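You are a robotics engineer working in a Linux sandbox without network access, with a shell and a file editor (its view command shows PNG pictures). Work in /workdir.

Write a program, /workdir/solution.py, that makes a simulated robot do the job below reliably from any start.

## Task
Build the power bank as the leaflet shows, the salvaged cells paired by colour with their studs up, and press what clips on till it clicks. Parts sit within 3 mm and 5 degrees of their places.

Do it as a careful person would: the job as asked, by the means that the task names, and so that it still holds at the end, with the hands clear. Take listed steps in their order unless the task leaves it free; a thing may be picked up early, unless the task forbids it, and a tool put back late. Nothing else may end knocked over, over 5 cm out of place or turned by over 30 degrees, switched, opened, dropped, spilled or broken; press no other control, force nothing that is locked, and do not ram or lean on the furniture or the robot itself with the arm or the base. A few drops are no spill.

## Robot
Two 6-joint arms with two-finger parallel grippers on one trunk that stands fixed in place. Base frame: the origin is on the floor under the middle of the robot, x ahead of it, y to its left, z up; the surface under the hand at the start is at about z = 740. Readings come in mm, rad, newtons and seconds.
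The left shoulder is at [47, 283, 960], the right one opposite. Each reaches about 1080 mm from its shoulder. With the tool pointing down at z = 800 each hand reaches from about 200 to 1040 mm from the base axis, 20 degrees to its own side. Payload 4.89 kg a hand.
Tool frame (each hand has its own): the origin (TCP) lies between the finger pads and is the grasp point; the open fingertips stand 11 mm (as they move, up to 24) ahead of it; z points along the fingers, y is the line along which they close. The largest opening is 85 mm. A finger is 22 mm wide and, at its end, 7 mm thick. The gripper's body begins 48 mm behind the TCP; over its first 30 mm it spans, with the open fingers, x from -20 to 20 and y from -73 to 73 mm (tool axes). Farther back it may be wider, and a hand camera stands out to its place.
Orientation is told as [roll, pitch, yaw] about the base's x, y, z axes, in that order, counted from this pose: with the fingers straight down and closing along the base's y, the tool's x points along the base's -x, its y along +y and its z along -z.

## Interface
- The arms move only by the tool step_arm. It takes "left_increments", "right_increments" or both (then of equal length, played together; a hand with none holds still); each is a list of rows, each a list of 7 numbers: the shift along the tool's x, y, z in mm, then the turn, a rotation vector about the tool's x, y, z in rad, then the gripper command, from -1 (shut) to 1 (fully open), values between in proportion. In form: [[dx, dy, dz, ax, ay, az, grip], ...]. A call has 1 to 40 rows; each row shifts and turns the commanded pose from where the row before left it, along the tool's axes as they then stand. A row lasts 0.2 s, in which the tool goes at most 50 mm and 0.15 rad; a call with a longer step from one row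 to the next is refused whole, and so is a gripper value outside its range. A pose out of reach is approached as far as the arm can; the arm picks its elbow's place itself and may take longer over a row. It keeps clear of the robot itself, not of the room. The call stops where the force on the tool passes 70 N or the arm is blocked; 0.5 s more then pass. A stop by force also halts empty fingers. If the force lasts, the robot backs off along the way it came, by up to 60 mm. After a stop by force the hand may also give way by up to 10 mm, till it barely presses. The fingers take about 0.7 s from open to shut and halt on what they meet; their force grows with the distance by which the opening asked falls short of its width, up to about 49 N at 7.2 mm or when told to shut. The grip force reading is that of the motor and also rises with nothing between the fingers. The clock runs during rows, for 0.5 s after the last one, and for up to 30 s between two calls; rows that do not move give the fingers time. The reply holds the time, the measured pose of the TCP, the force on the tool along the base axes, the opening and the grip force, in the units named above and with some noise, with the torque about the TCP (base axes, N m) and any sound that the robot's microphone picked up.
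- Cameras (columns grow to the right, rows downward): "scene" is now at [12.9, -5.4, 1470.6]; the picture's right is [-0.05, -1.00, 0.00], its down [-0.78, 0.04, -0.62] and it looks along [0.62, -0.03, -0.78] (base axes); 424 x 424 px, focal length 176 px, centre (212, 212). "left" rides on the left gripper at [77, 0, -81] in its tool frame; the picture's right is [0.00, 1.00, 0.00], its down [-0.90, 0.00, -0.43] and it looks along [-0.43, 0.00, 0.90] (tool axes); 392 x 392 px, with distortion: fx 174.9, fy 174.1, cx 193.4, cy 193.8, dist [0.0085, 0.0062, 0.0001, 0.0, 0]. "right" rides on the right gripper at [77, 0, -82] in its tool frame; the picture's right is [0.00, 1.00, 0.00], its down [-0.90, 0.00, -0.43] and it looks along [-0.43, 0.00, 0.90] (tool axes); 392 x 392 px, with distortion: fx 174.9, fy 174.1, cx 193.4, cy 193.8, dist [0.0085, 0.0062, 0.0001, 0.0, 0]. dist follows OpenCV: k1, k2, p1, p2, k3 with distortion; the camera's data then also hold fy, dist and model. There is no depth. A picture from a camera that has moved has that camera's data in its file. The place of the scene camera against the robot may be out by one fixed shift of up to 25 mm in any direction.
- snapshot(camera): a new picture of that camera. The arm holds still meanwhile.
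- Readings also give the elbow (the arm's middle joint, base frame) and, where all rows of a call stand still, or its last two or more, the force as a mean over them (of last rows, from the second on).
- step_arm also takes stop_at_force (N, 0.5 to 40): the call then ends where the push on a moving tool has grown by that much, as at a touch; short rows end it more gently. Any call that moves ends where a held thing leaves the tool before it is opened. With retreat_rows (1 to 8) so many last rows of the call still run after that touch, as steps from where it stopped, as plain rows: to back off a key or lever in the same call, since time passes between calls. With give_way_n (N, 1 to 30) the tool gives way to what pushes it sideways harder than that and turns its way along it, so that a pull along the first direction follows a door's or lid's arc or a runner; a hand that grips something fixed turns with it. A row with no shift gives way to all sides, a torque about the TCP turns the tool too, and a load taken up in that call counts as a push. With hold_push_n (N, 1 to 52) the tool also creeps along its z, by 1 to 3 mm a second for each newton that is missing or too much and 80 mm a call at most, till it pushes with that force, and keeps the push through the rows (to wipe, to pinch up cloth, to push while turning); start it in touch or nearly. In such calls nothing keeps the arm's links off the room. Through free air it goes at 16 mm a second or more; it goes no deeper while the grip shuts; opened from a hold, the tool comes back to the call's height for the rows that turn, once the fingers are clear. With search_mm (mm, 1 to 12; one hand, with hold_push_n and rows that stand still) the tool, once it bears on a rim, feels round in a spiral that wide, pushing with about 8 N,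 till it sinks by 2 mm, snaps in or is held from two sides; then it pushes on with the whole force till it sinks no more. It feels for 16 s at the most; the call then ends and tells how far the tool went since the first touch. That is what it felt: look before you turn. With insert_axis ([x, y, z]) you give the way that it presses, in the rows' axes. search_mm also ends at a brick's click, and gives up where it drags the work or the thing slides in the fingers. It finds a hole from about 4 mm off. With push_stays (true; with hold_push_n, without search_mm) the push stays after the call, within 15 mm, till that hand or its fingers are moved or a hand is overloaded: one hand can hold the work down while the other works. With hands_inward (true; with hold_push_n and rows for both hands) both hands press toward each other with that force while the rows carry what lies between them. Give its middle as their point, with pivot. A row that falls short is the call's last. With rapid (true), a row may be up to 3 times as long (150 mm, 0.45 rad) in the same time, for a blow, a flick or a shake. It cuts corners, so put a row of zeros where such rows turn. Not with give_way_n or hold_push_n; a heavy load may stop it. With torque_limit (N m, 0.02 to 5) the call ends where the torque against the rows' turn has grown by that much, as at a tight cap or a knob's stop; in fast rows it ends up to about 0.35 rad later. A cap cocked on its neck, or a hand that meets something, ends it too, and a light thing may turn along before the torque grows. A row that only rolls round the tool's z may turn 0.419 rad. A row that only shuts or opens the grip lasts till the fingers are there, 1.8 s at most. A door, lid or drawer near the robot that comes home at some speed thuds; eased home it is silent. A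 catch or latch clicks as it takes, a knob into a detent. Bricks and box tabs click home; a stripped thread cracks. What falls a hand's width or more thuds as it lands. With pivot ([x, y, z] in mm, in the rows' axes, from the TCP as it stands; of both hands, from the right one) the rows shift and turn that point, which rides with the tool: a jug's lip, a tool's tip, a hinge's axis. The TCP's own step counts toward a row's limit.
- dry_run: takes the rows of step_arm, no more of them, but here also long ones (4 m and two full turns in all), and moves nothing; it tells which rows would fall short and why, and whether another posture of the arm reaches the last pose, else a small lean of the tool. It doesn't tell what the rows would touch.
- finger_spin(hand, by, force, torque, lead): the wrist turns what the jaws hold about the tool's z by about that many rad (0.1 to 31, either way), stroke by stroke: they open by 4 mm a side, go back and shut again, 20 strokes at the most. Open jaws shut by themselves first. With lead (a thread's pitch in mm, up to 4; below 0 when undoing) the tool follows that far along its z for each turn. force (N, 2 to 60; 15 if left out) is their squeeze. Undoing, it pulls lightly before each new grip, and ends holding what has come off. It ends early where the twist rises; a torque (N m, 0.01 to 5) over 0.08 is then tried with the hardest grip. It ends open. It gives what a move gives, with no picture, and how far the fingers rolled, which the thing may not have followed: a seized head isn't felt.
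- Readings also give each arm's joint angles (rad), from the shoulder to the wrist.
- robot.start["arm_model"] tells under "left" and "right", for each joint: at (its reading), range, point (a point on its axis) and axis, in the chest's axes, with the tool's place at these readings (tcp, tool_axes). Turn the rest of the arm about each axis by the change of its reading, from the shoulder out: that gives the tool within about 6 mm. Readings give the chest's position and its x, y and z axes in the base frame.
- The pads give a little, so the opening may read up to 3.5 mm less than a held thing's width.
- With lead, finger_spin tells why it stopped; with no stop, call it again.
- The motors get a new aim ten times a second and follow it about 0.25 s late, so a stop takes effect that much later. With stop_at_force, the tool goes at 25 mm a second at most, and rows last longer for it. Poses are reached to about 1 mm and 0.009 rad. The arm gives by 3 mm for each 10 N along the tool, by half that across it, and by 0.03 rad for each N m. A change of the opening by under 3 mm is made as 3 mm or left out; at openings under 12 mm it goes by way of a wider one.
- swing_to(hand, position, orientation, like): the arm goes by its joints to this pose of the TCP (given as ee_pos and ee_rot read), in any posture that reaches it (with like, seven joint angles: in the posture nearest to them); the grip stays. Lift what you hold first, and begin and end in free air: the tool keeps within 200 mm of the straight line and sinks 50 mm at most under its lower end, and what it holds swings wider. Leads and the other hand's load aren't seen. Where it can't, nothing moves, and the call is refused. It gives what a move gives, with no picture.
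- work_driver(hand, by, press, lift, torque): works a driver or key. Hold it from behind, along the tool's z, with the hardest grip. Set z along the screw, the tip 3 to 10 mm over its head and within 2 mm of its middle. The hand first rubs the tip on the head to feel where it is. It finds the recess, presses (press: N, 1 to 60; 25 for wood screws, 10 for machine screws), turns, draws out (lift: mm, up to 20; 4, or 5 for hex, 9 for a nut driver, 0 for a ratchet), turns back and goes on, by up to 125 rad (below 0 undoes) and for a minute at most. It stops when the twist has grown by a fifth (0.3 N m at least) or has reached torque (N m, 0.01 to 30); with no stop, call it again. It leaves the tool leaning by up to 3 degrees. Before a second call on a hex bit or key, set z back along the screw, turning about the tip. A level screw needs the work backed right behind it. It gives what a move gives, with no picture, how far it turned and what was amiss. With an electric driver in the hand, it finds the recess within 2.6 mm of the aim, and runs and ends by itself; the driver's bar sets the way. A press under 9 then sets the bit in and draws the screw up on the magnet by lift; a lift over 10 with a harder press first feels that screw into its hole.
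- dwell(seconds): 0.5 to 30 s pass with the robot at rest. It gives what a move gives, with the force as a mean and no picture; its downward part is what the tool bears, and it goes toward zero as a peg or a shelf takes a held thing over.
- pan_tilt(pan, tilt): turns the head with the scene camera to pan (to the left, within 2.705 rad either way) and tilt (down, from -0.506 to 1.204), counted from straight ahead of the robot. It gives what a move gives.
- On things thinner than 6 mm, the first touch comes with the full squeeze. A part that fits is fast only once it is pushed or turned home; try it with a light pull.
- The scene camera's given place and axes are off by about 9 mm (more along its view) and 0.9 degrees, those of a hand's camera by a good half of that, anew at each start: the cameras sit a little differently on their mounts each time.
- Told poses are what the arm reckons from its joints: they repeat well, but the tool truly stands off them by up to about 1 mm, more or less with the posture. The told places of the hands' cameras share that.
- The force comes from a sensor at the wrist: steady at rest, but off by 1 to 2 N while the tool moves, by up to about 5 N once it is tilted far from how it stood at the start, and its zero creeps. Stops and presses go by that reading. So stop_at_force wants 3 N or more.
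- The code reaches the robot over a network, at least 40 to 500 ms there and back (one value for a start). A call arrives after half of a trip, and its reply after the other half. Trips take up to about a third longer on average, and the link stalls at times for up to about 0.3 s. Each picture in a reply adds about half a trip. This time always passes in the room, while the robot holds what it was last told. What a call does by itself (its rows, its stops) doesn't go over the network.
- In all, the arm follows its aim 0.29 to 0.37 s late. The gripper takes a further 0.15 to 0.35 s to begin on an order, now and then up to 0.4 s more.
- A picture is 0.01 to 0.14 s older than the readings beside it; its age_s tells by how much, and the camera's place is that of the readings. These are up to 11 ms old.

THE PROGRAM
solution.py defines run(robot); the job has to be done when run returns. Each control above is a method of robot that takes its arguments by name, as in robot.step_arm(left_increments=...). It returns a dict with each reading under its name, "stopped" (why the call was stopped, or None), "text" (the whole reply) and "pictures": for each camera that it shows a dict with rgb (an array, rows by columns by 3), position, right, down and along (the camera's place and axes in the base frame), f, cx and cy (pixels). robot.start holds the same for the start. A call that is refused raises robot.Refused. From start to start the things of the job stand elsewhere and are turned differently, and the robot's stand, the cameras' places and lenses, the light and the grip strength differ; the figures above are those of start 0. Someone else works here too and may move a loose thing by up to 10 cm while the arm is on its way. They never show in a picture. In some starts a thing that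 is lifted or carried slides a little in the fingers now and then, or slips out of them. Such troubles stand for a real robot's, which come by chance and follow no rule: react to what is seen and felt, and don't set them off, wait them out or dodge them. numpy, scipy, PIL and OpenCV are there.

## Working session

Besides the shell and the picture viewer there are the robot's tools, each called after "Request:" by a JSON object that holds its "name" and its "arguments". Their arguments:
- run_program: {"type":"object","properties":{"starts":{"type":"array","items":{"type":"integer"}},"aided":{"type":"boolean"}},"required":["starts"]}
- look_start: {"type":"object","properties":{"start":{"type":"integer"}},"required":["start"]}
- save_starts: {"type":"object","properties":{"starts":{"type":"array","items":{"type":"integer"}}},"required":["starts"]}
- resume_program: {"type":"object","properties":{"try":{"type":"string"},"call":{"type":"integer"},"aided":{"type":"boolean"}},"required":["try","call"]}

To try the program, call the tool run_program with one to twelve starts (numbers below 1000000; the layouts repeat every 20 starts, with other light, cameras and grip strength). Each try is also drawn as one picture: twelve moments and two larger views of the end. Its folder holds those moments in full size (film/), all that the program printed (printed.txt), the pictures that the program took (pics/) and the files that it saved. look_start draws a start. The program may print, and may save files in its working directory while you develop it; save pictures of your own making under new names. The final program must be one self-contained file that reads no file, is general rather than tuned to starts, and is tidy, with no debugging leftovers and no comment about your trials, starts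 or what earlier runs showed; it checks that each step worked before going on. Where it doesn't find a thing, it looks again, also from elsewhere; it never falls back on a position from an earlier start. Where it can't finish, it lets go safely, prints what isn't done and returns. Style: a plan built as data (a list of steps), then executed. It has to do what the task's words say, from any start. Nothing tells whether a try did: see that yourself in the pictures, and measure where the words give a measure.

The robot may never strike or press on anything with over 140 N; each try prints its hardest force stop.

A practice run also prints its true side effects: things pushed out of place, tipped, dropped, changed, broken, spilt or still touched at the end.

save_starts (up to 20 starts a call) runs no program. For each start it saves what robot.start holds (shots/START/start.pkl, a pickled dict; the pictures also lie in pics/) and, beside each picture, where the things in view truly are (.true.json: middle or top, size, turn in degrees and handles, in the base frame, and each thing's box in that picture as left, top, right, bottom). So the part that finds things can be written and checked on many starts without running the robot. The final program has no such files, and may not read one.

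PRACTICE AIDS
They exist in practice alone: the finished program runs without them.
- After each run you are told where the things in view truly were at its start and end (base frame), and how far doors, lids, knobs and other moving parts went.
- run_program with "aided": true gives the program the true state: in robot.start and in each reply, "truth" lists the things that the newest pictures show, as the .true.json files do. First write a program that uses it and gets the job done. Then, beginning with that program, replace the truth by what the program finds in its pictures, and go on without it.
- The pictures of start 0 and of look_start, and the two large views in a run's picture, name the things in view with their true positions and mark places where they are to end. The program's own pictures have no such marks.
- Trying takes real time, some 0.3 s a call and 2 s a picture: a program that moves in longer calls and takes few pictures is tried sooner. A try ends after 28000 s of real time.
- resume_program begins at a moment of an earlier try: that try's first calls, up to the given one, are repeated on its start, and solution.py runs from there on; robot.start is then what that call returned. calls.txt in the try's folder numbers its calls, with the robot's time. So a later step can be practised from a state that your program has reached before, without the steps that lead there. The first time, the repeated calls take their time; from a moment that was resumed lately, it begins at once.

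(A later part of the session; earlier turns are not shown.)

```bash
cd /workdir && cat src/4_*.py src/5_*.py
```

```text
# -------------------------------------------------------------------------------------------- arms

DOWN = turn(Y, 180)     # the tool's axes with the fingers straight down
WIDEST = 85.
CAMERA = pose((77, 0, -81.5), np.array([[0, -.902, -.431], [1, 0, 0], [0, -.431, .902]]))


class Trouble(Exception):
    """A step did not go as it should."""


@lru_cache(None)
def gripper(width):
    """The hand with its camera, in the tool's axes."""
    h, t = width / 2, tip(width)
    links = [(11, [(h, t), (h + 7, t), (h + 8, t - 38), (h, t - 38)]),
             (11, [(h + 6, t - 8), (h + 12.5, t - 17), (h + 14, t - 40), (h + 6, t - 40)]),
             (14, [(h + 2, t - 36), (h + 14, t - 36), (h + 31, t - 46), (h + 31, t - 57), (h + 2, t - 48)]),
             (20, [(h + 1, t - 39), (h + 12, t - 39), (h + 13, t - 50), (19, -80), (7, -80), (7, -72)]),
             (10, [(h + 20, t - 50), (h + 31, t - 50), (70, -75), (66, -96), (30, -96)])]
    fingers = [Solid(np.array([(x, side * y, z) for x in (-half, half) for y, z in outline]), 'hand')
               for half, outline in links for side in (1, -1)]
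    palm = Solid(np.r_[lathe((43, -200), (43, -95)), box((-28, 28), (-30, 30), (-64,))], 'hand')
    return Model(*fingers, palm, Solid(box((40, 105), (-24, 24), (-122, -84)), 'hand'), spacing=4)


def tool(position, yaw=0., pitch=0.):
    return pose(position) @ turn(Z, yaw) @ turn(Y, pitch) @ DOWN


def aim(target, distance, yaw, pitch, right=0., down=0.):
    """The tool's pose at which its camera has the target so many degrees off the picture's middle."""
    point = apply(CAMERA, distance * unit([np.tan(right * DEG), np.tan(down * DEG), 1]))
    return tool(target, yaw, pitch) @ pose(-point)


def raised(T, height):
    return shift(z=max(0., height - T[2, 3])) @ T


class Hand:
    """An arm with its gripper and camera."""

    def __init__(self, robot, side):
        self.robot, self.side, self.sign = robot, side, 1 if side == 'left' else -1
        self.mount, self.white = np.eye(4), np.ones(3)
        self.opening, self.held, self.clicks = WIDEST, None, 0
        self.read(robot.start)
        arm = robot.start['arm_model'][side]
        points, across = np.array(arm['point']), np.array(arm['axis'][1])
        self.shoulder = points[0] + robot.start['chest position']
        self.offset = (points[6] - points[0]) @ across
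        reach, along = arm['tcp'] - points[5], np.array(arm['axis'][6])
        self.wrist = np.linalg.norm(np.cross(reach, along)), abs(reach @ along)
        self.length = sum(np.linalg.norm(np.cross(points[b] - points[a], across)) for a, b in ((1, 3), (3, 4)))

    def read(self, reply):
        rotation = Rotation.from_euler('xyz', reply[self.side + '_ee_rot']).as_matrix()
        self.pose = pose(reply[self.side + '_ee_pos'], rotation) @ DOWN
        self.width = reply[self.side + '_gripper_width']

    @property
    def holds(self):
        return self.held is not None and self.width > max(self.opening + 1.2, self.held.grasp.width - 5)

    def bodies(self, T=None, opening=None):
        """The hand and what it holds, as they are or as they would be."""
        T = self.pose if T is None else T
        width = self.width if opening is None or self.held else opening
        return [Body(gripper(round(width)), T)] + ([self.held.body.moved(T)] if self.held else [])

    def posture(self, T):
        """The arm's heading, the roll of its wrist (degrees), and whether it gets there with ease."""
        wrist = T[:3, 3] - self.wrist[1] * T[:3, 2] - self.shoulder
        heading = np.arctan2(wrist[1], wrist[0]) - np.arcsin(self.offset / max(np.hypot(*wrist[:2]), 200))
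        across = np.array([-np.sin(heading), np.cos(heading), 0])
        link = unit(np.cross(T[:3, 2], across))
        span = np.linalg.norm(np.cross(wrist - self.wrist[0] * link, across)) / self.length
        roll = np.arctan2(-link @ T[:3, 1], -link @ T[:3, 0]) / DEG
        clear = (self.shoulder + wrist - self.wrist[0] * link)[2] > MAT_Z + 120
        return heading / DEG, roll, clear and .3 < span < .975 and abs(T[:3, 2] @ across) < .92 and abs(roll) < 165

    def reaches(self, *poses):
        return all(self.posture(T)[2] for T in poses)

    def way(self, start, end, step):
        """Poses along the straight line, no more than `step` mm apart. The wrist never winds past its stop."""
        def parts(T):
            swing = unit(np.cross(-Z, T[:3, 2])) * angle(-Z, T[:3, 2]) * DEG
            flat, heading = rot(-swing) @ (T @ DOWN)[:3, :3], self.posture(T)[0] * DEG
            twist = (np.arctan2(flat[1, 0], flat[0, 0]) - heading + np.pi) % (2 * np.pi) + heading - np.pi
            return np.r_[T[:3, 3], swing[:2], twist]

        a, b = parts(start), parts(end)
        count = int(max(np.linalg.norm((b - a)[:3]), 340 * np.linalg.norm((b - a)[3:])) / step) + 1
        return [pose(c[:3], rot([*c[3:5], 0]) @ rot(c[5] * Z)) @ DOWN for c in np.linspace(a, b, count + 1)[1:]]

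    def play(self, poses, **options):
        """Runs through the poses and gives the last reply."""
        steps = [inv(a) @ b for a, b in zip([self.pose] + poses, poses)]
        rows = [[*map(float, D[:3, 3]), *map(float, rotvec(D)), 2 * self.opening / WIDEST - 1] for D in steps]
        for first in range(0, len(rows), 40):
            reply = self.robot.step_arm(**{self.side + '_increments': rows[first:first + 40]}, **options)
            self.read(reply)
            self.clicks += any(sound in reply['text'] for sound in ('snap', 'click'))
            if self.held and not self.holds:
                raise Trouble(f'the {self.held.kind.name} slipped out of the fingers')
            if reply['stopped']:
                break
        return reply

    def move(self, *stops, step=45):
        """Goes through free air."""
        poses = [T for a, b in zip((self.pose, *stops), stops) for T in self.way(a, b, step)]
        reply = self.play(poses + poses[-1:])
        if reply['stopped'] or np.linalg.norm((self.pose - stops[-1])[:3, 3]) > 30:
            raise Trouble(f'the {self.side} arm was held up: {reply["stopped"]}')

    def settle(self, T):
        """Goes to the pose as exactly as the arm can."""
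        for _ in range(4):
            error = inv(self.pose) @ T
            if np.linalg.norm(error[:3, 3]) < .6 and np.linalg.norm(rotvec(error)) < .6 * DEG:
                return
            self.move(T, step=25)

    def feel(self, T, force, step=4.):
        """Goes toward the pose till the push has grown by that force. Tells whether it did."""
        return bool(self.play(self.way(self.pose, T, step), stop_at_force=force)['stopped'])

    def grip(self, opening):
        self.opening = opening
        self.play([self.pose] * 3)


# ------------------------------------------------------------------------------------------- bench

SURVEYS = [[((760, 230, 1000), 0), ((530, 230, 1000), 0)],
           [((700, 380, 990), 35), ((500, 380, 990), 35), ((680, 60, 990), -35), ((480, 60, 990), -35)]]
BASE_AREA = np.array([(450, 850), (-300, 300)])
PARTS_AREAS = np.array([[(-260, 190), (-370, 440)], [(-340, 280), (-450, 520)]])    # about the base
CORE = Model(Solid(slab(8, 8, (-4, 4))))    # what no two things can share
PARK = (430, 480, 1020)
CALIBRATION = [(190, -85, 0, 0, 5), (230, -40, 0, -28, -10), (240, 0, 10, 0, -32), (230, 40, 0, 28, -10),
               (190, 85, 0, 0, 5), (220, 0, -25, 0, 0)]


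@dataclass(eq=False)
class Part:
    """A loose part. While it is held, its body is given in the tool's axes."""
    kind: Kind
    body: Body
    grasp: Grasp = None
    quality: float = 1.     # of the match by which it was found; 1 once it has been seen from close by
    doubt: float = 12.      # how far off it may lie


@lru_cache(None)
def assembly(steps):
    """The base with the parts of these steps on it, leaving out what the cover hides."""
    names = [step.name for step in steps]
    shown = steps[names.index('cover'):] if 'cover' in names else steps
    return Model(*BASE.solids, *[Solid(s.corners + step.home, s.paint, s.mark)
                                 for step in shown for s in step.kind.model.solids], spacing=2)


class Bench:
    """Where everything is, and the ways to look at it and to get past it."""

    def __init__(self, robot):
        self.hands = [Hand(robot, side) for side in ('left', 'right')]
        self.robot, self.ground, self.fixed = robot, Ground(), []
        self.base, self.seen_by = None, None
        self.loose, self.done, self.false_leads = [], [], []

    def other(self, hand):
        return self.hands[hand is self.hands[0]]

    def nearest(self, point):
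        """Both hands, the one on whose side the point lies first."""
        return self.hands if point[1] >= 0 else self.hands[::-1]

    @property
    def work(self):
        return Body(assembly(tuple(self.done)), self.base)

    def things(self, *but):
        """All that stands on the ground."""
        work = [] if self.base is None or 'work' in but else [self.work]
        return self.fixed + work + [part.body for part in self.loose if part not in but]

    def floor(self):
        return [Body(TABLE, np.eye(4))] + ([Body(MAT, pose(self.ground.origin))] if self.fixed else [])

    def room(self, bodies, obstacles, within):
        return min((body.gap(other, within) for body in bodies for other in obstacles), default=within)

    def is_free(self, hand, T, margin):
        obstacles = self.things() + self.floor() + self.other(hand).bodies()
        return hand.reaches(T) and self.room(hand.bodies(T, WIDEST), obstacles, margin) >= margin

    def travel(self, hand, goal, opening=WIDEST):
        """Takes the hand to the pose: straight where the way is clear, else over the top."""
        obstacles = self.things() + self.floor() + self.other(hand).bodies()
        start, widest = hand.pose, max(opening, hand.width)

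        def is_clear(stops):
            for T in (T for a, b in zip([start] + stops, stops) for T in hand.way(a, b, 14)):
                margin = min(15, *(.2 * np.linalg.norm((T - end)[:3, 3]) - 1 for end in (start, goal)))
                if margin > 0 and (not hand.reaches(T) or self.room(hand.bodies(T, widest), obstacles, margin) < margin):
                    return False
            return True

        ways = [[goal]] + [[raised(start, height), raised(goal, height), goal] for height in (890, 940, 990)]
        ways += [[raised(start, 960), tool((480, hand.sign * 150, 990)), raised(goal, 960), goal]]
        stops = next(filter(is_clear, ways), None)
        if not stops:
            raise Trouble(f'the {hand.side} hand finds no clear way')
        if not hand.held:
            hand.opening = opening
        hand.move(*stops)

    def park(self, hand):
        spot = np.array(PARK) * (1, hand.sign, 1)
        if np.linalg.norm(hand.pose[:3, 3] - spot) > 30:
            self.travel(hand, tool(spot))

    def snapshot(self, hand):
        view = View(self.robot.snapshot(camera=hand.side)['pictures'][hand.side], hand)
        view.hands = [h.bodies()[0] for h in self.hands]
        return view

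    def look(self, hand, T):
        self.travel(hand, T)
        return self.snapshot(hand)

    def viewpoints(self, hand, target, things, used=(), distance=185):
        """Two poses, far apart and unlike those used, from which the hand's camera sees the target."""
        found = {}
        for yaw in (-60, 60, -30, 30, -95, 95, 0, -130, 130, -15, 15):
            if len(found) == 2 or any(abs(yaw - y) < 70 for y in found) or any(abs(yaw - y) < 30 for y in used):
                continue
            for more, pitch in product((0, 30, 60), (-12, 5)):
                T = aim(target, distance + more, yaw, pitch, 0, -4)
                eye = (T @ CAMERA)[:3, 3]
                in_view = all(body.cast(eye, unit([target - eye]))[0] > distance + more for body in things)
                if in_view and self.is_free(hand, T, 12):
                    found[yaw] = T
                    break
        return found

    def views_of(self, hand, target, things, used=(), distance=185):
        """Pictures of the target from two sides, by their yaw."""
        self.park(self.other(hand))
        poses = self.viewpoints(hand, target, things, used, distance)
        order = sorted(poses, key=lambda yaw: -poses[yaw][:3, 0] @ hand.pose[:3, 0])
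        return {yaw: self.look(hand, poses[yaw]) for yaw in order}

    def overview(self, round_):
        """Pictures of the whole bench from above; from other places in each round."""
        views = []
        for hand in self.hands:
            self.park(self.other(hand))
            views += [self.look(hand, tool(np.array(spot) * (1, hand.sign, 1), yaw * hand.sign))
                      for spot, yaw in SURVEYS[round_ % len(SURVEYS)]]
        return views

    def balance(self, views):
        """Takes the work board, the yellowest of the wide surfaces, as each camera's white."""
        points = grid(*[np.arange(low, high, 8) for low, high in ((450, 800), (-400, 400))], [MAT_Z])
        for hand in self.hands:
            colours = np.vstack([view.colours(points, self.things()) for view in views if view.camera is hand])
            rank = np.argsort(colours[:, 2] / (colours[:, 1] + 1))
            hand.white = np.median(colours[rank[len(rank) // 10:len(rank) // 2]], axis=0)

    def candidates(self, kind, views, area):
        """Rough matches of a kind of part within the area, the best first."""
        others, found = self.things(), []
        for spot in likely_spots(kind, views, area, self.ground, others):
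            near = [v for v in views if len(v.colours(spot[None], self.fixed[len(NESTS):]))]
            near = sorted(near, key=lambda v: np.linalg.norm(v.eye - spot) + 5 * abs(angle(v.eye - spot, Z) - 30))[:3]
            for guess in guesses(kind, near, spot, 5 + .7 * kind.model.radius, self.ground, others)[:1] if near else []:
                if guess.merit > -.1 * kind.model.radius ** 2:
                    body = fit_edges(guess.body, near, others, (5, 5, 3, 3, 3, 8), reaches=(3, 2, 1.5))
                    found.append(rate(body, near, self.ground, others))
        return sorted(found, key=lambda match: -match.quality)

    def find_base(self):
        """Finds the base and, with it as a gauge, how each camera sits on its hand. Gives the first pictures."""
        views = []
        for round_ in range(len(SURVEYS)):
            views += self.overview(round_)
            self.balance(views)
            for match in self.candidates(BASE_KIND, views, BASE_AREA)[:2]:
                if match.share > .3 and self.calibrate(upright(match.body)):
                    return views
        raise Trouble('the base is not to be found')

    def calibrate(self, rough):
        for hand in self.hands[::-1]:
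            self.park(self.other(hand))
            stances = [[aim(rough.centre, distance, yaw - hand.sign * more, *rest) for more in range(0, 91, 15)]
                       for distance, yaw, *rest in CALIBRATION]
            views = [self.look(hand, T) for ways in stances for T in [T for T in ways if hand.reaches(T)][:1]]
            outline = fit_edges(Body(BASE.bare, rough.pose), views, [], (20, 20, .4, .01, .01, 10),
                                reaches=(14, 12, 10, 8, 6, 4, 3, 2), camera=hand)
            ways = [Body(BASE, outline.pose @ turn(Z, yaw)) for yaw in (0, 180)]
            match = max((rate(body, views, self.ground, []) for body in ways), key=lambda m: m.merit)
            if not match.sure:
                hand.mount = np.eye(4)
                return False
            rough = upright(fit_edges(upright(match.body), views, [], (20, 20, .02, .01, .01, 10), camera=hand))
            around = apply(rough.pose, grid(np.arange(-200, 200, 10), np.arange(-130, 130, 10), [0]))
            hand.white = np.median(np.vstack([view.colours(around, [rough]) for view in views]), axis=0)
        self.base, self.seen_by = rough.pose, hand
        self.ground = Ground(np.r_[rough.pose[:2, 3], MAT_Z])
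        self.fixed = [Body(model, pose(self.ground.origin)) for model in (*NESTS, LEAFLET, OTHER_WORK)]
        return True

    def missing(self, kind):
        """How many parts of this kind are neither fitted nor known to lie about."""
        return sum(step.kind is kind for step in PLAN[len(self.done):]) - sum(p.kind is kind for p in self.loose)

    def take_stock(self, views, round_):
        """Finds, roughly, the parts that are missing: the plain cases first."""
        area = PARTS_AREAS[min(round_, 1)] + self.ground.origin[:2, None]
        self.loose = [part for part in self.loose if part.quality > .5]
        for least, kind in product((.38, .3), KINDS.values()):
            for match in self.candidates(kind, views, area) if self.missing(kind) else []:
                taken = self.things()[len(NESTS):] + [lead.body for lead in self.false_leads if lead.kind is kind]
                if self.missing(kind) and match.quality > least \
                        and self.room([Body(CORE, pose(match.body.centre))], taken, 3) > 0:
                    self.loose.append(Part(kind, match.body, quality=match.quality))

    def ground_of(self, body):
        """What the body lies on."""
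        over_work = (np.abs(apply(inv(self.base), body.centre)) < BASE.high + 5)[:2].all()
        return Shelf(self.ground.origin, body.bottom) if over_work else self.ground

    def examine(self, part):
        """Looks at a part and its neighbours from close by. Gives the pictures, or none if it is not there."""
        spot, others, ground = part.body.centre, self.things(part), self.ground_of(part.body)
        hand = max(self.nearest(spot), key=lambda h: len(self.viewpoints(h, spot, others)))
        views, best = {}, Match(part.body, 0)
        for _ in range(2):
            views |= self.views_of(hand, spot, others, views)
            if views:
                best, *rest = recognise(part.kind, list(views.values()), spot, ground, others, part.doubt)
                rivals = [m.merit for m in rest if apart(part.kind, m.body, best.body)[1] > 135]
                if len(views) > 1 and best.sure and (part.kind.bias or max(rivals, default=0) < .96 * best.merit):
                    break
        if not best.sure:
            self.loose.remove(part)
            self.false_leads.append(part)
            return []
        part.body, part.quality, part.doubt, views = best.body, 1., 12., list(views.values())
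        for neighbour in self.loose:
            if neighbour is not part and part.body.gap(neighbour.body, 50) < 50:
                match = recognise(neighbour.kind, views, neighbour.body.centre, self.ground, self.things(neighbour))[0]
                if match.sure:
                    neighbour.body = match.body
        return views

    def survey(self, views=(), first_round=0):
        """Looks over the bench, from more places as long as parts are missing. Doubtful finds are examined."""
        views = list(views)
        for round_ in range(first_round, first_round + len(SURVEYS)):
            if round_ > first_round or not views:
                views += self.overview(round_)
            self.take_stock(views, round_)
            for part in [part for part in self.loose if part.quality <= .5]:
                self.examine(part)
            if not any(self.missing(kind) for kind in KINDS.values()):
                break

    def find(self, kind):
        """A loose part of this kind, with close pictures of it."""
        for round_ in range(4):
            if self.missing(kind):
                self.survey([], round_)
            parts = [part for part in self.loose if part.kind is kind]
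            for part in sorted(parts, key=lambda p: np.linalg.norm(p.body.centre - self.work.centre))[:1]:
                views = self.examine(part)
                if views:
                    return part, views
            if round_ == 1:
                self.loose, self.false_leads = [], []
        raise Trouble(f'the {kind.name} is not to be found')

    def locate_work(self, hand):
        """Measures the base's pose with this hand, looking farther afield if it has moved. Gives the pictures."""
        kind = Kind('base', self.work.model, [Z], 1, [])
        for round_ in range(len(SURVEYS) + 1):
            others = self.things('work')
            views = list(self.views_of(hand, self.work.centre, others, distance=200).values())
            others += [body for h in self.hands for body in h.bodies()[1:]]
            if views:
                work = fit_edges(self.work, views, others, (5, 5, .4, .02, .02, 3), reaches=(5, 4, 3, 2, 1.5, 1.5))
                match = rate(work, views, self.ground, others)
                if match.outline < .7:
                    match = max(match, recognise(kind, views, work.centre, self.ground, others, 25)[0],
                                key=lambda m: m.quality)
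                if match.sure and match.body.pose[2, 2] > .99:
                    self.base, self.seen_by = upright(match.body).pose, hand
                    return views
            last, self.base = self.base, None
            try:
                found = self.candidates(kind, self.overview(round_), PARTS_AREAS[0] + last[:2, 3:])
            finally:
                self.base = last
            if found:
                self.base = upright(found[0].body).pose
        raise Trouble('the base is not to be found')
```

```bash
cd /workdir && cat src/6_*.py
```

```text
# ------------------------------------------------------------------------------------------ skills

MEETING = np.array([550., 0, 905])      # where the hands pass a part
SQUEEZE = 3.                            # how far under a part's width the fingers are set to carry it
ROLL = (65, 45)                         # the hand's lean in taking a part that is to be turned over, and in leaving it
ASIDE = 1.2 * np.array([(0, 0), (0, 1), (0, -1), (1, 0), (-1, 0), (0, 0), (1, 1), (-1, -1), (1, -1), (-1, 1)])
PRESSES = ((12, 1.5), (24, 1.5), (34, 1.5), (40, 3.))   # force (N) and row length (mm) of ever firmer presses


def between_pads(part, T):
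    """The part in the tool's axes, once the pads of the tool at T have centred and squared it."""
    pads = shift(z=tip(part.grasp.width) - 5)
    off = inv(T @ pads) @ part.body.pose @ part.grasp.pose @ pads
    kept = pose(off[:3, 3] * (1, 0, 1), rot(rotvec(off) * Y))
    return Body(part.kind.model, pads @ kept @ inv(pads) @ inv(part.grasp.pose))


def uppermost(body):
    """The axis of the body that points most nearly up, in its own axes."""
    k = np.abs(body.pose[2, :3]).argmax()
    return np.eye(3)[k] * np.sign(body.pose[2, k])


def levelled(body):
    """The orientation in which the body lies flat on the side that is lowest now."""
    up = body.pose[:3, :3] @ uppermost(body)
    return turn(unit(np.cross(up, Z)), angle(up, Z)) @ pose(rotation=body.pose[:3, :3])


def improvised(part, pitches):
    """Holds on a part as it lies, by any two sides that are square to the pads, with the hand leaning so much."""
    model, up, found = part.kind.model, uppermost(part.body), []
    for yaw, pitch in product(range(0, 360, 30 if part.kind.spins == ROUND and up[2] else 90), pitches):
        frame = pose(model.centre) @ inv(standing_on(up)) @ turn(Z, yaw)
        length, _, height = np.abs(apply(inv(frame), model.corners)).max(0)
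        deepest = max(height - 14, 1.3 - height + 11 * abs(np.sin(pitch * DEG)))
        places = [length - min(length + 7, 16)] if pitch > 45 else [0, .5 * length, -.5 * length, length, -length]
        for along, lift in product(places, (0, 1.5, 3)):
            tips = frame @ tool((along, 0, deepest + lift), 0, pitch)
            x, y, z = apply(inv(tips), model.skin).T
            inner, outer = y[(abs(x) < 8) & (z < -2.5)], y[(abs(x) < 13) & (z < 2)]
            if len(inner) and np.ptp(outer) < min(np.ptp(inner) + .6, WIDEST - 6):
                middle, width = (inner.min() + inner.max()) / 2, np.ptp(inner)
                cost = lift + abs(pitch) / 10 + abs(along) / 5 + width / 20
                found.append(Grasp(tips @ shift(y=middle, z=-tip(width)), width, cost))
    return found


class Builder(Bench):
    """Picks, passes, fits and checks parts."""

    pushed = None       # the last step whose part was pressed with the fingertips

    # ---- planning

    def clearance(self, hand, T, opening, obstacles, back=(0, 8, 16, 30, 45)):
        """The room that the open hand has on its way in to T."""
        if not hand.reaches(T, T @ shift(z=-60)):
            return -9
        return self.room([Body(gripper(round(opening)), T @ shift(z=-b)) for b in back], obstacles, 8)

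    def picks(self, part, grasps_, steepest=8, others=None):
        """The ways to take the part as it lies: (hand, grasp, opening), the best first."""
        found, others = [], self.things(part) if others is None else others
        for grasp, hand in product(grasps_, self.hands):
            T = part.body.pose @ grasp.pose
            if angle(T[:3, 2], -Z) > steepest or self.clearance(hand, T, grasp.width, self.floor(), [0]) < .7:
                continue
            for spare in (14, 8):
                opening = min(WIDEST, grasp.width + spare)
                room = min(self.clearance(hand, T, opening, others), self.clearance(hand, T, grasp.width, others, [0]))
                if room > 1.2:
                    far_side = max(0., -hand.sign * T[1, 3])
                    cost = abs(hand.posture(T)[1]) / 30 + far_side / 20 + (8 - room) + (14 - spare) / 2 + grasp.cost
                    found.append((cost, hand, grasp, opening))
                    break
        return [pick[1:] for pick in sorted(found, key=lambda pick: pick[0])]

    def placings(self, step, hand, held, width):
        """The tool's poses that put the held part home, the easiest first."""
        found, obstacles = [], self.things(*[p for p in self.loose if p.kind is step.kind])
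        for k in range(step.kind.spins):
            T = self.base @ pose(step.home) @ turn(Z, 360 * k / step.kind.spins) @ inv(held)
            room = self.clearance(hand, shift(z=step.slides) @ T, width + 6, obstacles, [0, 20])
            if room > -1 and hand.reaches(shift(z=step.entry + 30) @ T):
                found.append((abs(hand.posture(T)[1]) / 30 - min(room, 3), T))
        return [T for _, T in sorted(found, key=lambda f: f[0])]

    def passes(self, step, giver, held, width):
        """The ways to pass the held part to the other hand for fitting: (the giver's pose, the taker's grasp)."""
        def frame(a, b):
            return np.c_[unit(a + b), unit(a - b), unit(np.cross(a, b))]

        taker, found = self.other(giver), []
        for grasp in step.kind.grasps:
            toward = (held @ grasp.pose)[:3, 2]
            if not grasp.from_above or abs(toward[2]) > .4:
                continue
            rotation = frame(unit((0, -giver.sign, -1)), unit((0, giver.sign, -1))) @ frame(Z, toward).T
            T = pose(MEETING, rotation) @ pose(-apply(held, step.kind.model.centre))
            taking = T @ held @ grasp.pose
            room = self.clearance(taker, taking, grasp.width + 14, [Body(gripper(round(width) + 8), T)])
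            if room > 2 and giver.reaches(T, T @ shift(z=-60)) \
                    and self.placings(step, taker, inv(grasp.pose), grasp.width):
                found.append((abs(taker.posture(taking)[1]) + abs(giver.posture(T)[1]) - 20 * room, T, grasp))
        return [way[1:] for way in sorted(found, key=lambda way: way[0])]

    def leads_home(self, step, hand, grasp):
        """Whether the part, held like this, can be fitted at once or after passing it on."""
        if grasp.from_above:
            return bool(self.placings(step, hand, inv(grasp.pose), grasp.width))
        return bool(self.passes(step, hand, inv(grasp.pose), grasp.width))

    def free_spots(self, near, radius, but=None):
        """Points on the work board with room around them, the roomiest and nearest first."""
        spots = grid(np.arange(-130, 160, 20), np.arange(-320, 321, 20), [0]) + self.ground.origin
        spots = spots[self.ground.beyond(spots) < -radius - 5]
        room = np.min([np.linalg.norm((spots - spots.clip(*body.bounds))[:, :2], axis=1) - radius
                       + 40 * (body.top < MAT_Z + 15) for body in self.things(but)], axis=0)
        return spots[np.argsort(np.linalg.norm((spots - near)[:, :2], axis=1) / 10 - np.minimum(room, 70))[:40]]

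    def layings(self, hand, held, width, near, rotation, but=None):
        """The tool's poses that leave the held body on a free spot in this orientation, at any heading."""
        obstacles = self.things(but)
        for spot, yaw in product(self.free_spots(near, held.model.radius, but), (0, 45, -45, 90, -90, 135, -135, 180)):
            lying = self.ground.lay(held.model, turn(Z, yaw) @ rotation, spot)
            T = lying.pose @ inv(held.pose)
            T = shift(z=max(0., MAT_Z + .7 - Body(gripper(round(width)), T).bottom)) @ T
            if self.clearance(hand, T, width + 10, obstacles) > 5 and self.room([lying], obstacles, 9) > 8:
                yield T

    # ---- handling

    def close_on(self, hand, part, grasp):
        """Shuts the fingers on the part and checks its width."""
        part.grasp = grasp
        held = between_pads(part, hand.pose)
        hand.grip(grasp.width - SQUEEZE)
        width = hand.width
        if not hand.opening + 1.4 < width < grasp.width + 2.5:
            hand.grip(min(WIDEST, max(width, grasp.width) + 10))
            hand.move(hand.pose @ shift(z=-50), step=15)
            raise Trouble(f'the fingers did not close on the {part.kind.name}')
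        hand.held = Part(part.kind, held, grasp)

    def let_go(self, hand, spare, back):
        """Opens the fingers and draws them straight back."""
        hand.held = None
        hand.grip(min(WIDEST, hand.width + spare))
        hand.move(hand.pose @ shift(z=-back), step=15)

    def pick(self, part, views, hand, grasp, opening):
        self.park(self.other(hand))
        T, ground = part.body.pose @ grasp.pose, self.ground_of(part.body)
        above = T @ shift(z=-max(30, tip(opening) + 15 - apply(inv(grasp.pose), part.kind.model.corners)[:, 2].min()))
        self.travel(hand, above, opening)
        hand.settle(above)
        struck = hand.feel(T, 6)
        view, others = self.snapshot(hand), self.things(part)
        seen = fit_edges(part.body, [view], others, (3, 3, .3, .02, .02, 3))
        if struck or apart(part.kind, seen, part.body)[0] > 3 or not rate(seen, [view], ground, others).sure:
            hand.move(above, step=15)
            raise Trouble(f'the {part.kind.name} is not between the fingers')
        part.body = fit_edges(part.body, views + [view], others, ground.freedom(part.body))
        self.close_on(hand, part, grasp)
        self.loose.remove(part)
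        hand.move(shift(z=30) @ hand.pose, step=8)

    def set_down(self, hand, rotation):
        """Leaves the held part on a free spot in this orientation, at any heading."""
        part = hand.held
        T = next(self.layings(hand, part.body, part.grasp.width, hand.pose[:3, 3], rotation), None)
        if T is None:
            raise Trouble(f'there is no room to lay the {part.kind.name} down')
        self.travel(hand, shift(z=30) @ T)
        hand.feel(shift(z=-1) @ T, 4, step=3)
        left, radius = part.body.moved(T), part.kind.model.radius
        self.loose.append(Part(part.kind, self.ground.lay(left.model, levelled(left), left.centre),
                               doubt=12 + radius * (lean(left) > 5)))
        self.let_go(hand, 10, radius + 30)

    def shift_aside(self, part, views, may_clear=True):
        """Moves a part that leans or is hemmed in to a free spot; or else a neighbour that is in the way."""
        holds = improvised(part, (0, 15, -15, 30, -30))
        for pick in self.picks(part, holds, 45)[:1]:
            rotation = levelled(part.body)
            self.pick(part, views, *pick)
            return self.set_down(pick[0], rotation)
        for other in sorted(self.loose, key=lambda p: p.body.gap(part.body, 99))[:4] if may_clear else []:
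            if other is not part and self.picks(part, holds, 45, self.things(part, other)):
                views = self.examine(other)
                return self.shift_aside(other, views, False) if views else None
        raise Trouble(f'the fingers cannot get at the {part.kind.name}')

    def turn_over(self, part, views):
        """Rolls a part toward standing upright: takes it with the hand leaning one way, leaves it leaning the other."""
        def rolled(grasp):
            across = (part.body.pose @ grasp.pose)[:3, 1]
            ways = [turn(across, degrees) @ pose(rotation=part.body.pose[:3, :3]) for degrees in (90, sum(ROLL))]
            return max(ways, key=lambda rotation: rotation[2, 2])

        holds = [grasp for grasp in improvised(part, ROLL[:1]) if rolled(grasp)[2, 2] > part.body.pose[2, 2] + .9]
        for hand, grasp, opening in self.picks(part, holds, 70):
            held, rotation = Body(part.kind.model, inv(grasp.pose)), rolled(grasp)
            if next(self.layings(hand, held, grasp.width, part.body.centre, rotation, part), None) is not None:
                self.pick(part, views, hand, grasp, opening)
                return self.set_down(hand, rotation)
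        self.shift_aside(part, views)

    def pass_on(self, step, giver):
        """Passes the held part to the other hand, which takes it from above. Gives that hand."""
        taker, held = self.other(giver), giver.held
        ways = self.passes(step, giver, held.body.pose, held.grasp.width)
        if not ways:
            raise Trouble(f'the {step.name} cannot be passed on as it is held')
        T, grasp = ways[0]
        self.travel(giver, T)
        part = Part(held.kind, held.body.moved(giver.pose))
        stances = [part.body.pose @ grasp.pose @ shift(z=-75) @ turn(Z, roll) for roll in (-70, -40, 0, 40, 70)]
        stances = [stance for stance in stances if self.is_free(taker, stance, 10)]
        views = [self.look(taker, stance) for stance in stances[:1] + stances[-1:]]
        part.body = fit_edges(part.body, views, [], (4, 3, 4, 1.5, 6, 1.5), giver.pose[:3, :3], (6, 4, 3, 2, 1.5, 1.5))
        match = rate(part.body, views, self.ground, [])
        if not match.sure or any(rate(body, views, self.ground, []).merit > 1.03 * match.merit
                                 for body in flips(part.kind, part.body)):
            raise Trouble(f'the {step.name} is not held as it should be')
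        taking = part.body.pose @ grasp.pose
        self.travel(taker, taking @ shift(z=-50), min(WIDEST, grasp.width + 14))
        taker.settle(taking @ shift(z=-50))
        if taker.feel(taking, 6):
            taker.move(taking @ shift(z=-60), step=15)
            raise Trouble(f'the fingers struck the {step.name}')
        self.close_on(taker, part, grasp)
        self.let_go(giver, 12, 60)
        self.park(giver)
        return taker

    def fetch(self, step):
        """Gets the part into a hand, held from above, unless it has come to lie in its place. Gives the hand."""
        for _ in range(6):
            part, views = self.find(step.kind)
            seat = self.seat_of(step)
            if np.linalg.norm((part.body.centre - seat.centre) / (1.5, 1.5, 4)) < 1 \
                    and apart(step.kind, part.body, seat)[1] < 4 and not (step.clicks and step is self.pushed):
                self.loose.remove(part)
                return self.nearest(seat.centre)[0]
            within_reach = [g for g in part.kind.grasps if angle((part.body.pose @ g.pose)[:3, 2], -Z) < 50]
            picks = self.picks(part, within_reach) if lean(part.body) < 3 else []
            pick = next((pick for pick in picks if self.leads_home(step, *pick[:2])), None)
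            if pick:
                hand, grasp, opening = pick
                fitter = hand if grasp.from_above else self.other(hand)
                if self.seen_by is not fitter:
                    self.locate_work(fitter)
                self.pick(part, views, hand, grasp, opening)
                return hand if grasp.from_above else self.pass_on(step, hand)
            if within_reach or lean(part.body) > 3:
                self.shift_aside(part, views)
            else:
                self.turn_over(part, views)
        raise Trouble(f'the {step.name} does not lie so that it can be taken')

    # ---- fitting

    def seat_of(self, step):
        return Body(step.kind.model, self.base @ pose(step.home))

    def press(self, hand):
        """Presses ever more firmly till it clicks. Tells whether it did."""
        T, clicks = hand.pose, hand.clicks
        for force, row in PRESSES:
            hand.feel(shift(z=-32) @ T, force, row)
            if hand.clicks > clicks:
                return True
        return False

    def line_up(self, step, hand):
        """Brings the held part over its place and measures both in one picture. Gives the tool's pose at home."""
        held, hover = hand.held, shift(z=step.entry + 8)
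        goals = self.placings(step, hand, held.body.pose, held.grasp.width)
        if not goals:
            raise Trouble(f'the {step.name} cannot be fitted as it is held')
        seat = inv(self.base) @ goals[0] @ held.body.pose
        self.travel(hand, hover @ goals[0])
        views, body, axes = [self.snapshot(hand)], hand.bodies()[1], hand.pose[:3, :3]
        firm = fit_edges(body, views, [], (.3, .7, .7, 1, .4, .5), axes)
        slid = fit_edges(body, views, [], (1.5, .7, 4, 1, 6, .5), axes, (8, 6, 4, 3, 2, 1.5))
        off, turned = apart(step.kind, slid, body)
        has_slid = (off > 2 or turned > 3) and outline_shown(slid, views, []) > outline_shown(firm, views, [])
        held.body = (slid if has_slid else firm).moved(inv(hand.pose))
        others = self.things('work') + hand.bodies()[1:]
        self.base = upright(fit_edges(self.work, views, others, (.7, .7, .1, .02, .02, .4))).pose
        return self.base @ seat @ inv(held.body.pose)

    def lower(self, step, hand, T):
        """Feels the way down to T, more firmly once the part has entered. Tells whether it got there."""
        def height():
            return hand.pose[2, 3] - T[2, 3]

        hand.settle(shift(z=step.entry + 3) @ T)
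        hand.feel(shift(z=step.slides or -4) @ T, 5, step=3 if step.entry > 20 else 2)
        if step.slides + 3 < height() < step.entry - 2:
            hand.feel(shift(z=step.slides or -4) @ T, 12, step=2)
        return height() < step.slides + 3.5

    def insert(self, step, hand):
        """Puts the held part into its place, trying a little to each side if need be, presses it and lets go."""
        held, clicks, presses = hand.held, hand.clicks, 0
        for attempt, aside in enumerate(ASIDE):
            if not aside.any():
                if attempt:
                    self.locate_work(hand)
                T = self.line_up(step, hand)
            if self.lower(step, hand, T @ shift(*aside)) and not step.slides and hand.clicks == clicks:
                hand.grip(0)
                self.press(hand)
                presses += 1
            down = hand.pose[2, 3] - T[2, 3] < step.slides + 3.5
            if hand.clicks > clicks or down and (not step.clicks or presses > 3):
                above = -apply(held.body.pose, held.kind.model.corners)[:, 2].min()
                return self.let_go(hand, 6, max(30, above + tip(held.grasp.width) + 18))
            hand.move(raised(hand.pose, T[2, 3] + step.entry + 4), step=10)
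        raise Trouble(f'the {step.name} does not go in')

    def push_home(self, step, hand):
        """Presses on the part's top with the shut fingers till it is down."""
        top, clicks = apply(self.base, step.home) + step.kind.model.high[2] * Z, hand.clicks
        T = tool(top, np.arctan2(hand.pose[1, 1], hand.pose[0, 1]) / DEG - 90) @ shift(z=-tip(0))
        self.pushed = step
        self.park(self.other(hand))
        self.travel(hand, shift(z=step.slides + 8) @ T, 0)
        hand.feel(shift(z=-6) @ T, 8, step=3)
        if hand.clicks == clicks if step.clicks else hand.pose[2, 3] - T[2, 3] > 1.5:
            self.press(hand)
        down = abs(hand.pose[2, 3] - T[2, 3]) < 2.5
        hand.move(shift(z=30) @ T, step=15)
        if not down:
            raise Trouble(f'the {step.name} does not go down')

    def sits(self, step, hand):
        """Looks whether the part is in its place."""
        self.done.append(step)
        try:
            views = self.locate_work(hand)
        finally:
            self.done.pop()
        due, others = self.seat_of(step), self.things()
        seen = fit_edges(due, views, others, (3, 3, 3, 4, 4, 4), reaches=(4, 3, 2, 1.5))
        off, turned = apart(step.kind, seen, due)
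        return off < 2.9 and turned < 5 and rate(seen, views, self.ground, others).quality > .45

    def fit(self, step):
        hand = self.fetch(step)
        clicks, inserted = hand.clicks, bool(hand.held)
        if inserted:
            self.insert(step, hand)
        try:
            if step.slides or not inserted or step.clicks and hand.clicks == clicks:
                self.push_home(step, hand)
            if not self.sits(step, hand) and hand.clicks == clicks:
                raise Trouble(f'the {step.name} does not sit in its place')
            if step.clicks and hand.clicks == clicks:
                raise Trouble(f'the {step.name} did not click')
        except Trouble:
            self.loose.append(Part(step.kind, self.seat_of(step), doubt=20))
            raise
        self.done.append(step)

    # ---- the whole job

    def free_hands(self):
        """Draws the hands up and lays down what they still hold."""
        for hand in self.hands:
            if hand.held and not hand.holds:
                fallen, seat = hand.bodies()[1], self.seat_of(PLAN[len(self.done)])
                lying = self.ground.lay(fallen.model, levelled(fallen), fallen.centre)
                if fallen.model is seat.model and np.linalg.norm((fallen.centre - seat.centre)[:2]) < 40:
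                    lying = seat
                self.loose.append(Part(hand.held.kind, lying, doubt=30))
                hand.held = None
            if hand.pose[2, 3] < 900:
                hand.move(shift(z=50) @ hand.pose, step=15)
        for hand in self.hands:
            if hand.held:
                self.park(self.other(hand))
                self.set_down(hand, levelled(hand.bodies()[1]))

    def build(self):
        self.survey(self.find_base())
        for step in PLAN:
            for attempt in range(4):
                try:
                    if attempt:
                        self.seen_by = None
                        self.free_hands()
                    self.fit(step)
                    break
                except Trouble as trouble:
                    print(f'{step.name}: {trouble}')
            else:
                return


def run(robot):
    builder = Builder(robot)
    for stage in (builder.build, builder.free_hands, *[partial(builder.park, hand) for hand in builder.hands]):
        try:
            stage()
        except (Trouble, robot.Refused) as trouble:
            print(trouble)
    left = [step.name for step in PLAN if step not in builder.done]
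    print('Not done: ' + ', '.join(left) if left else 'The power bank is built.')
```

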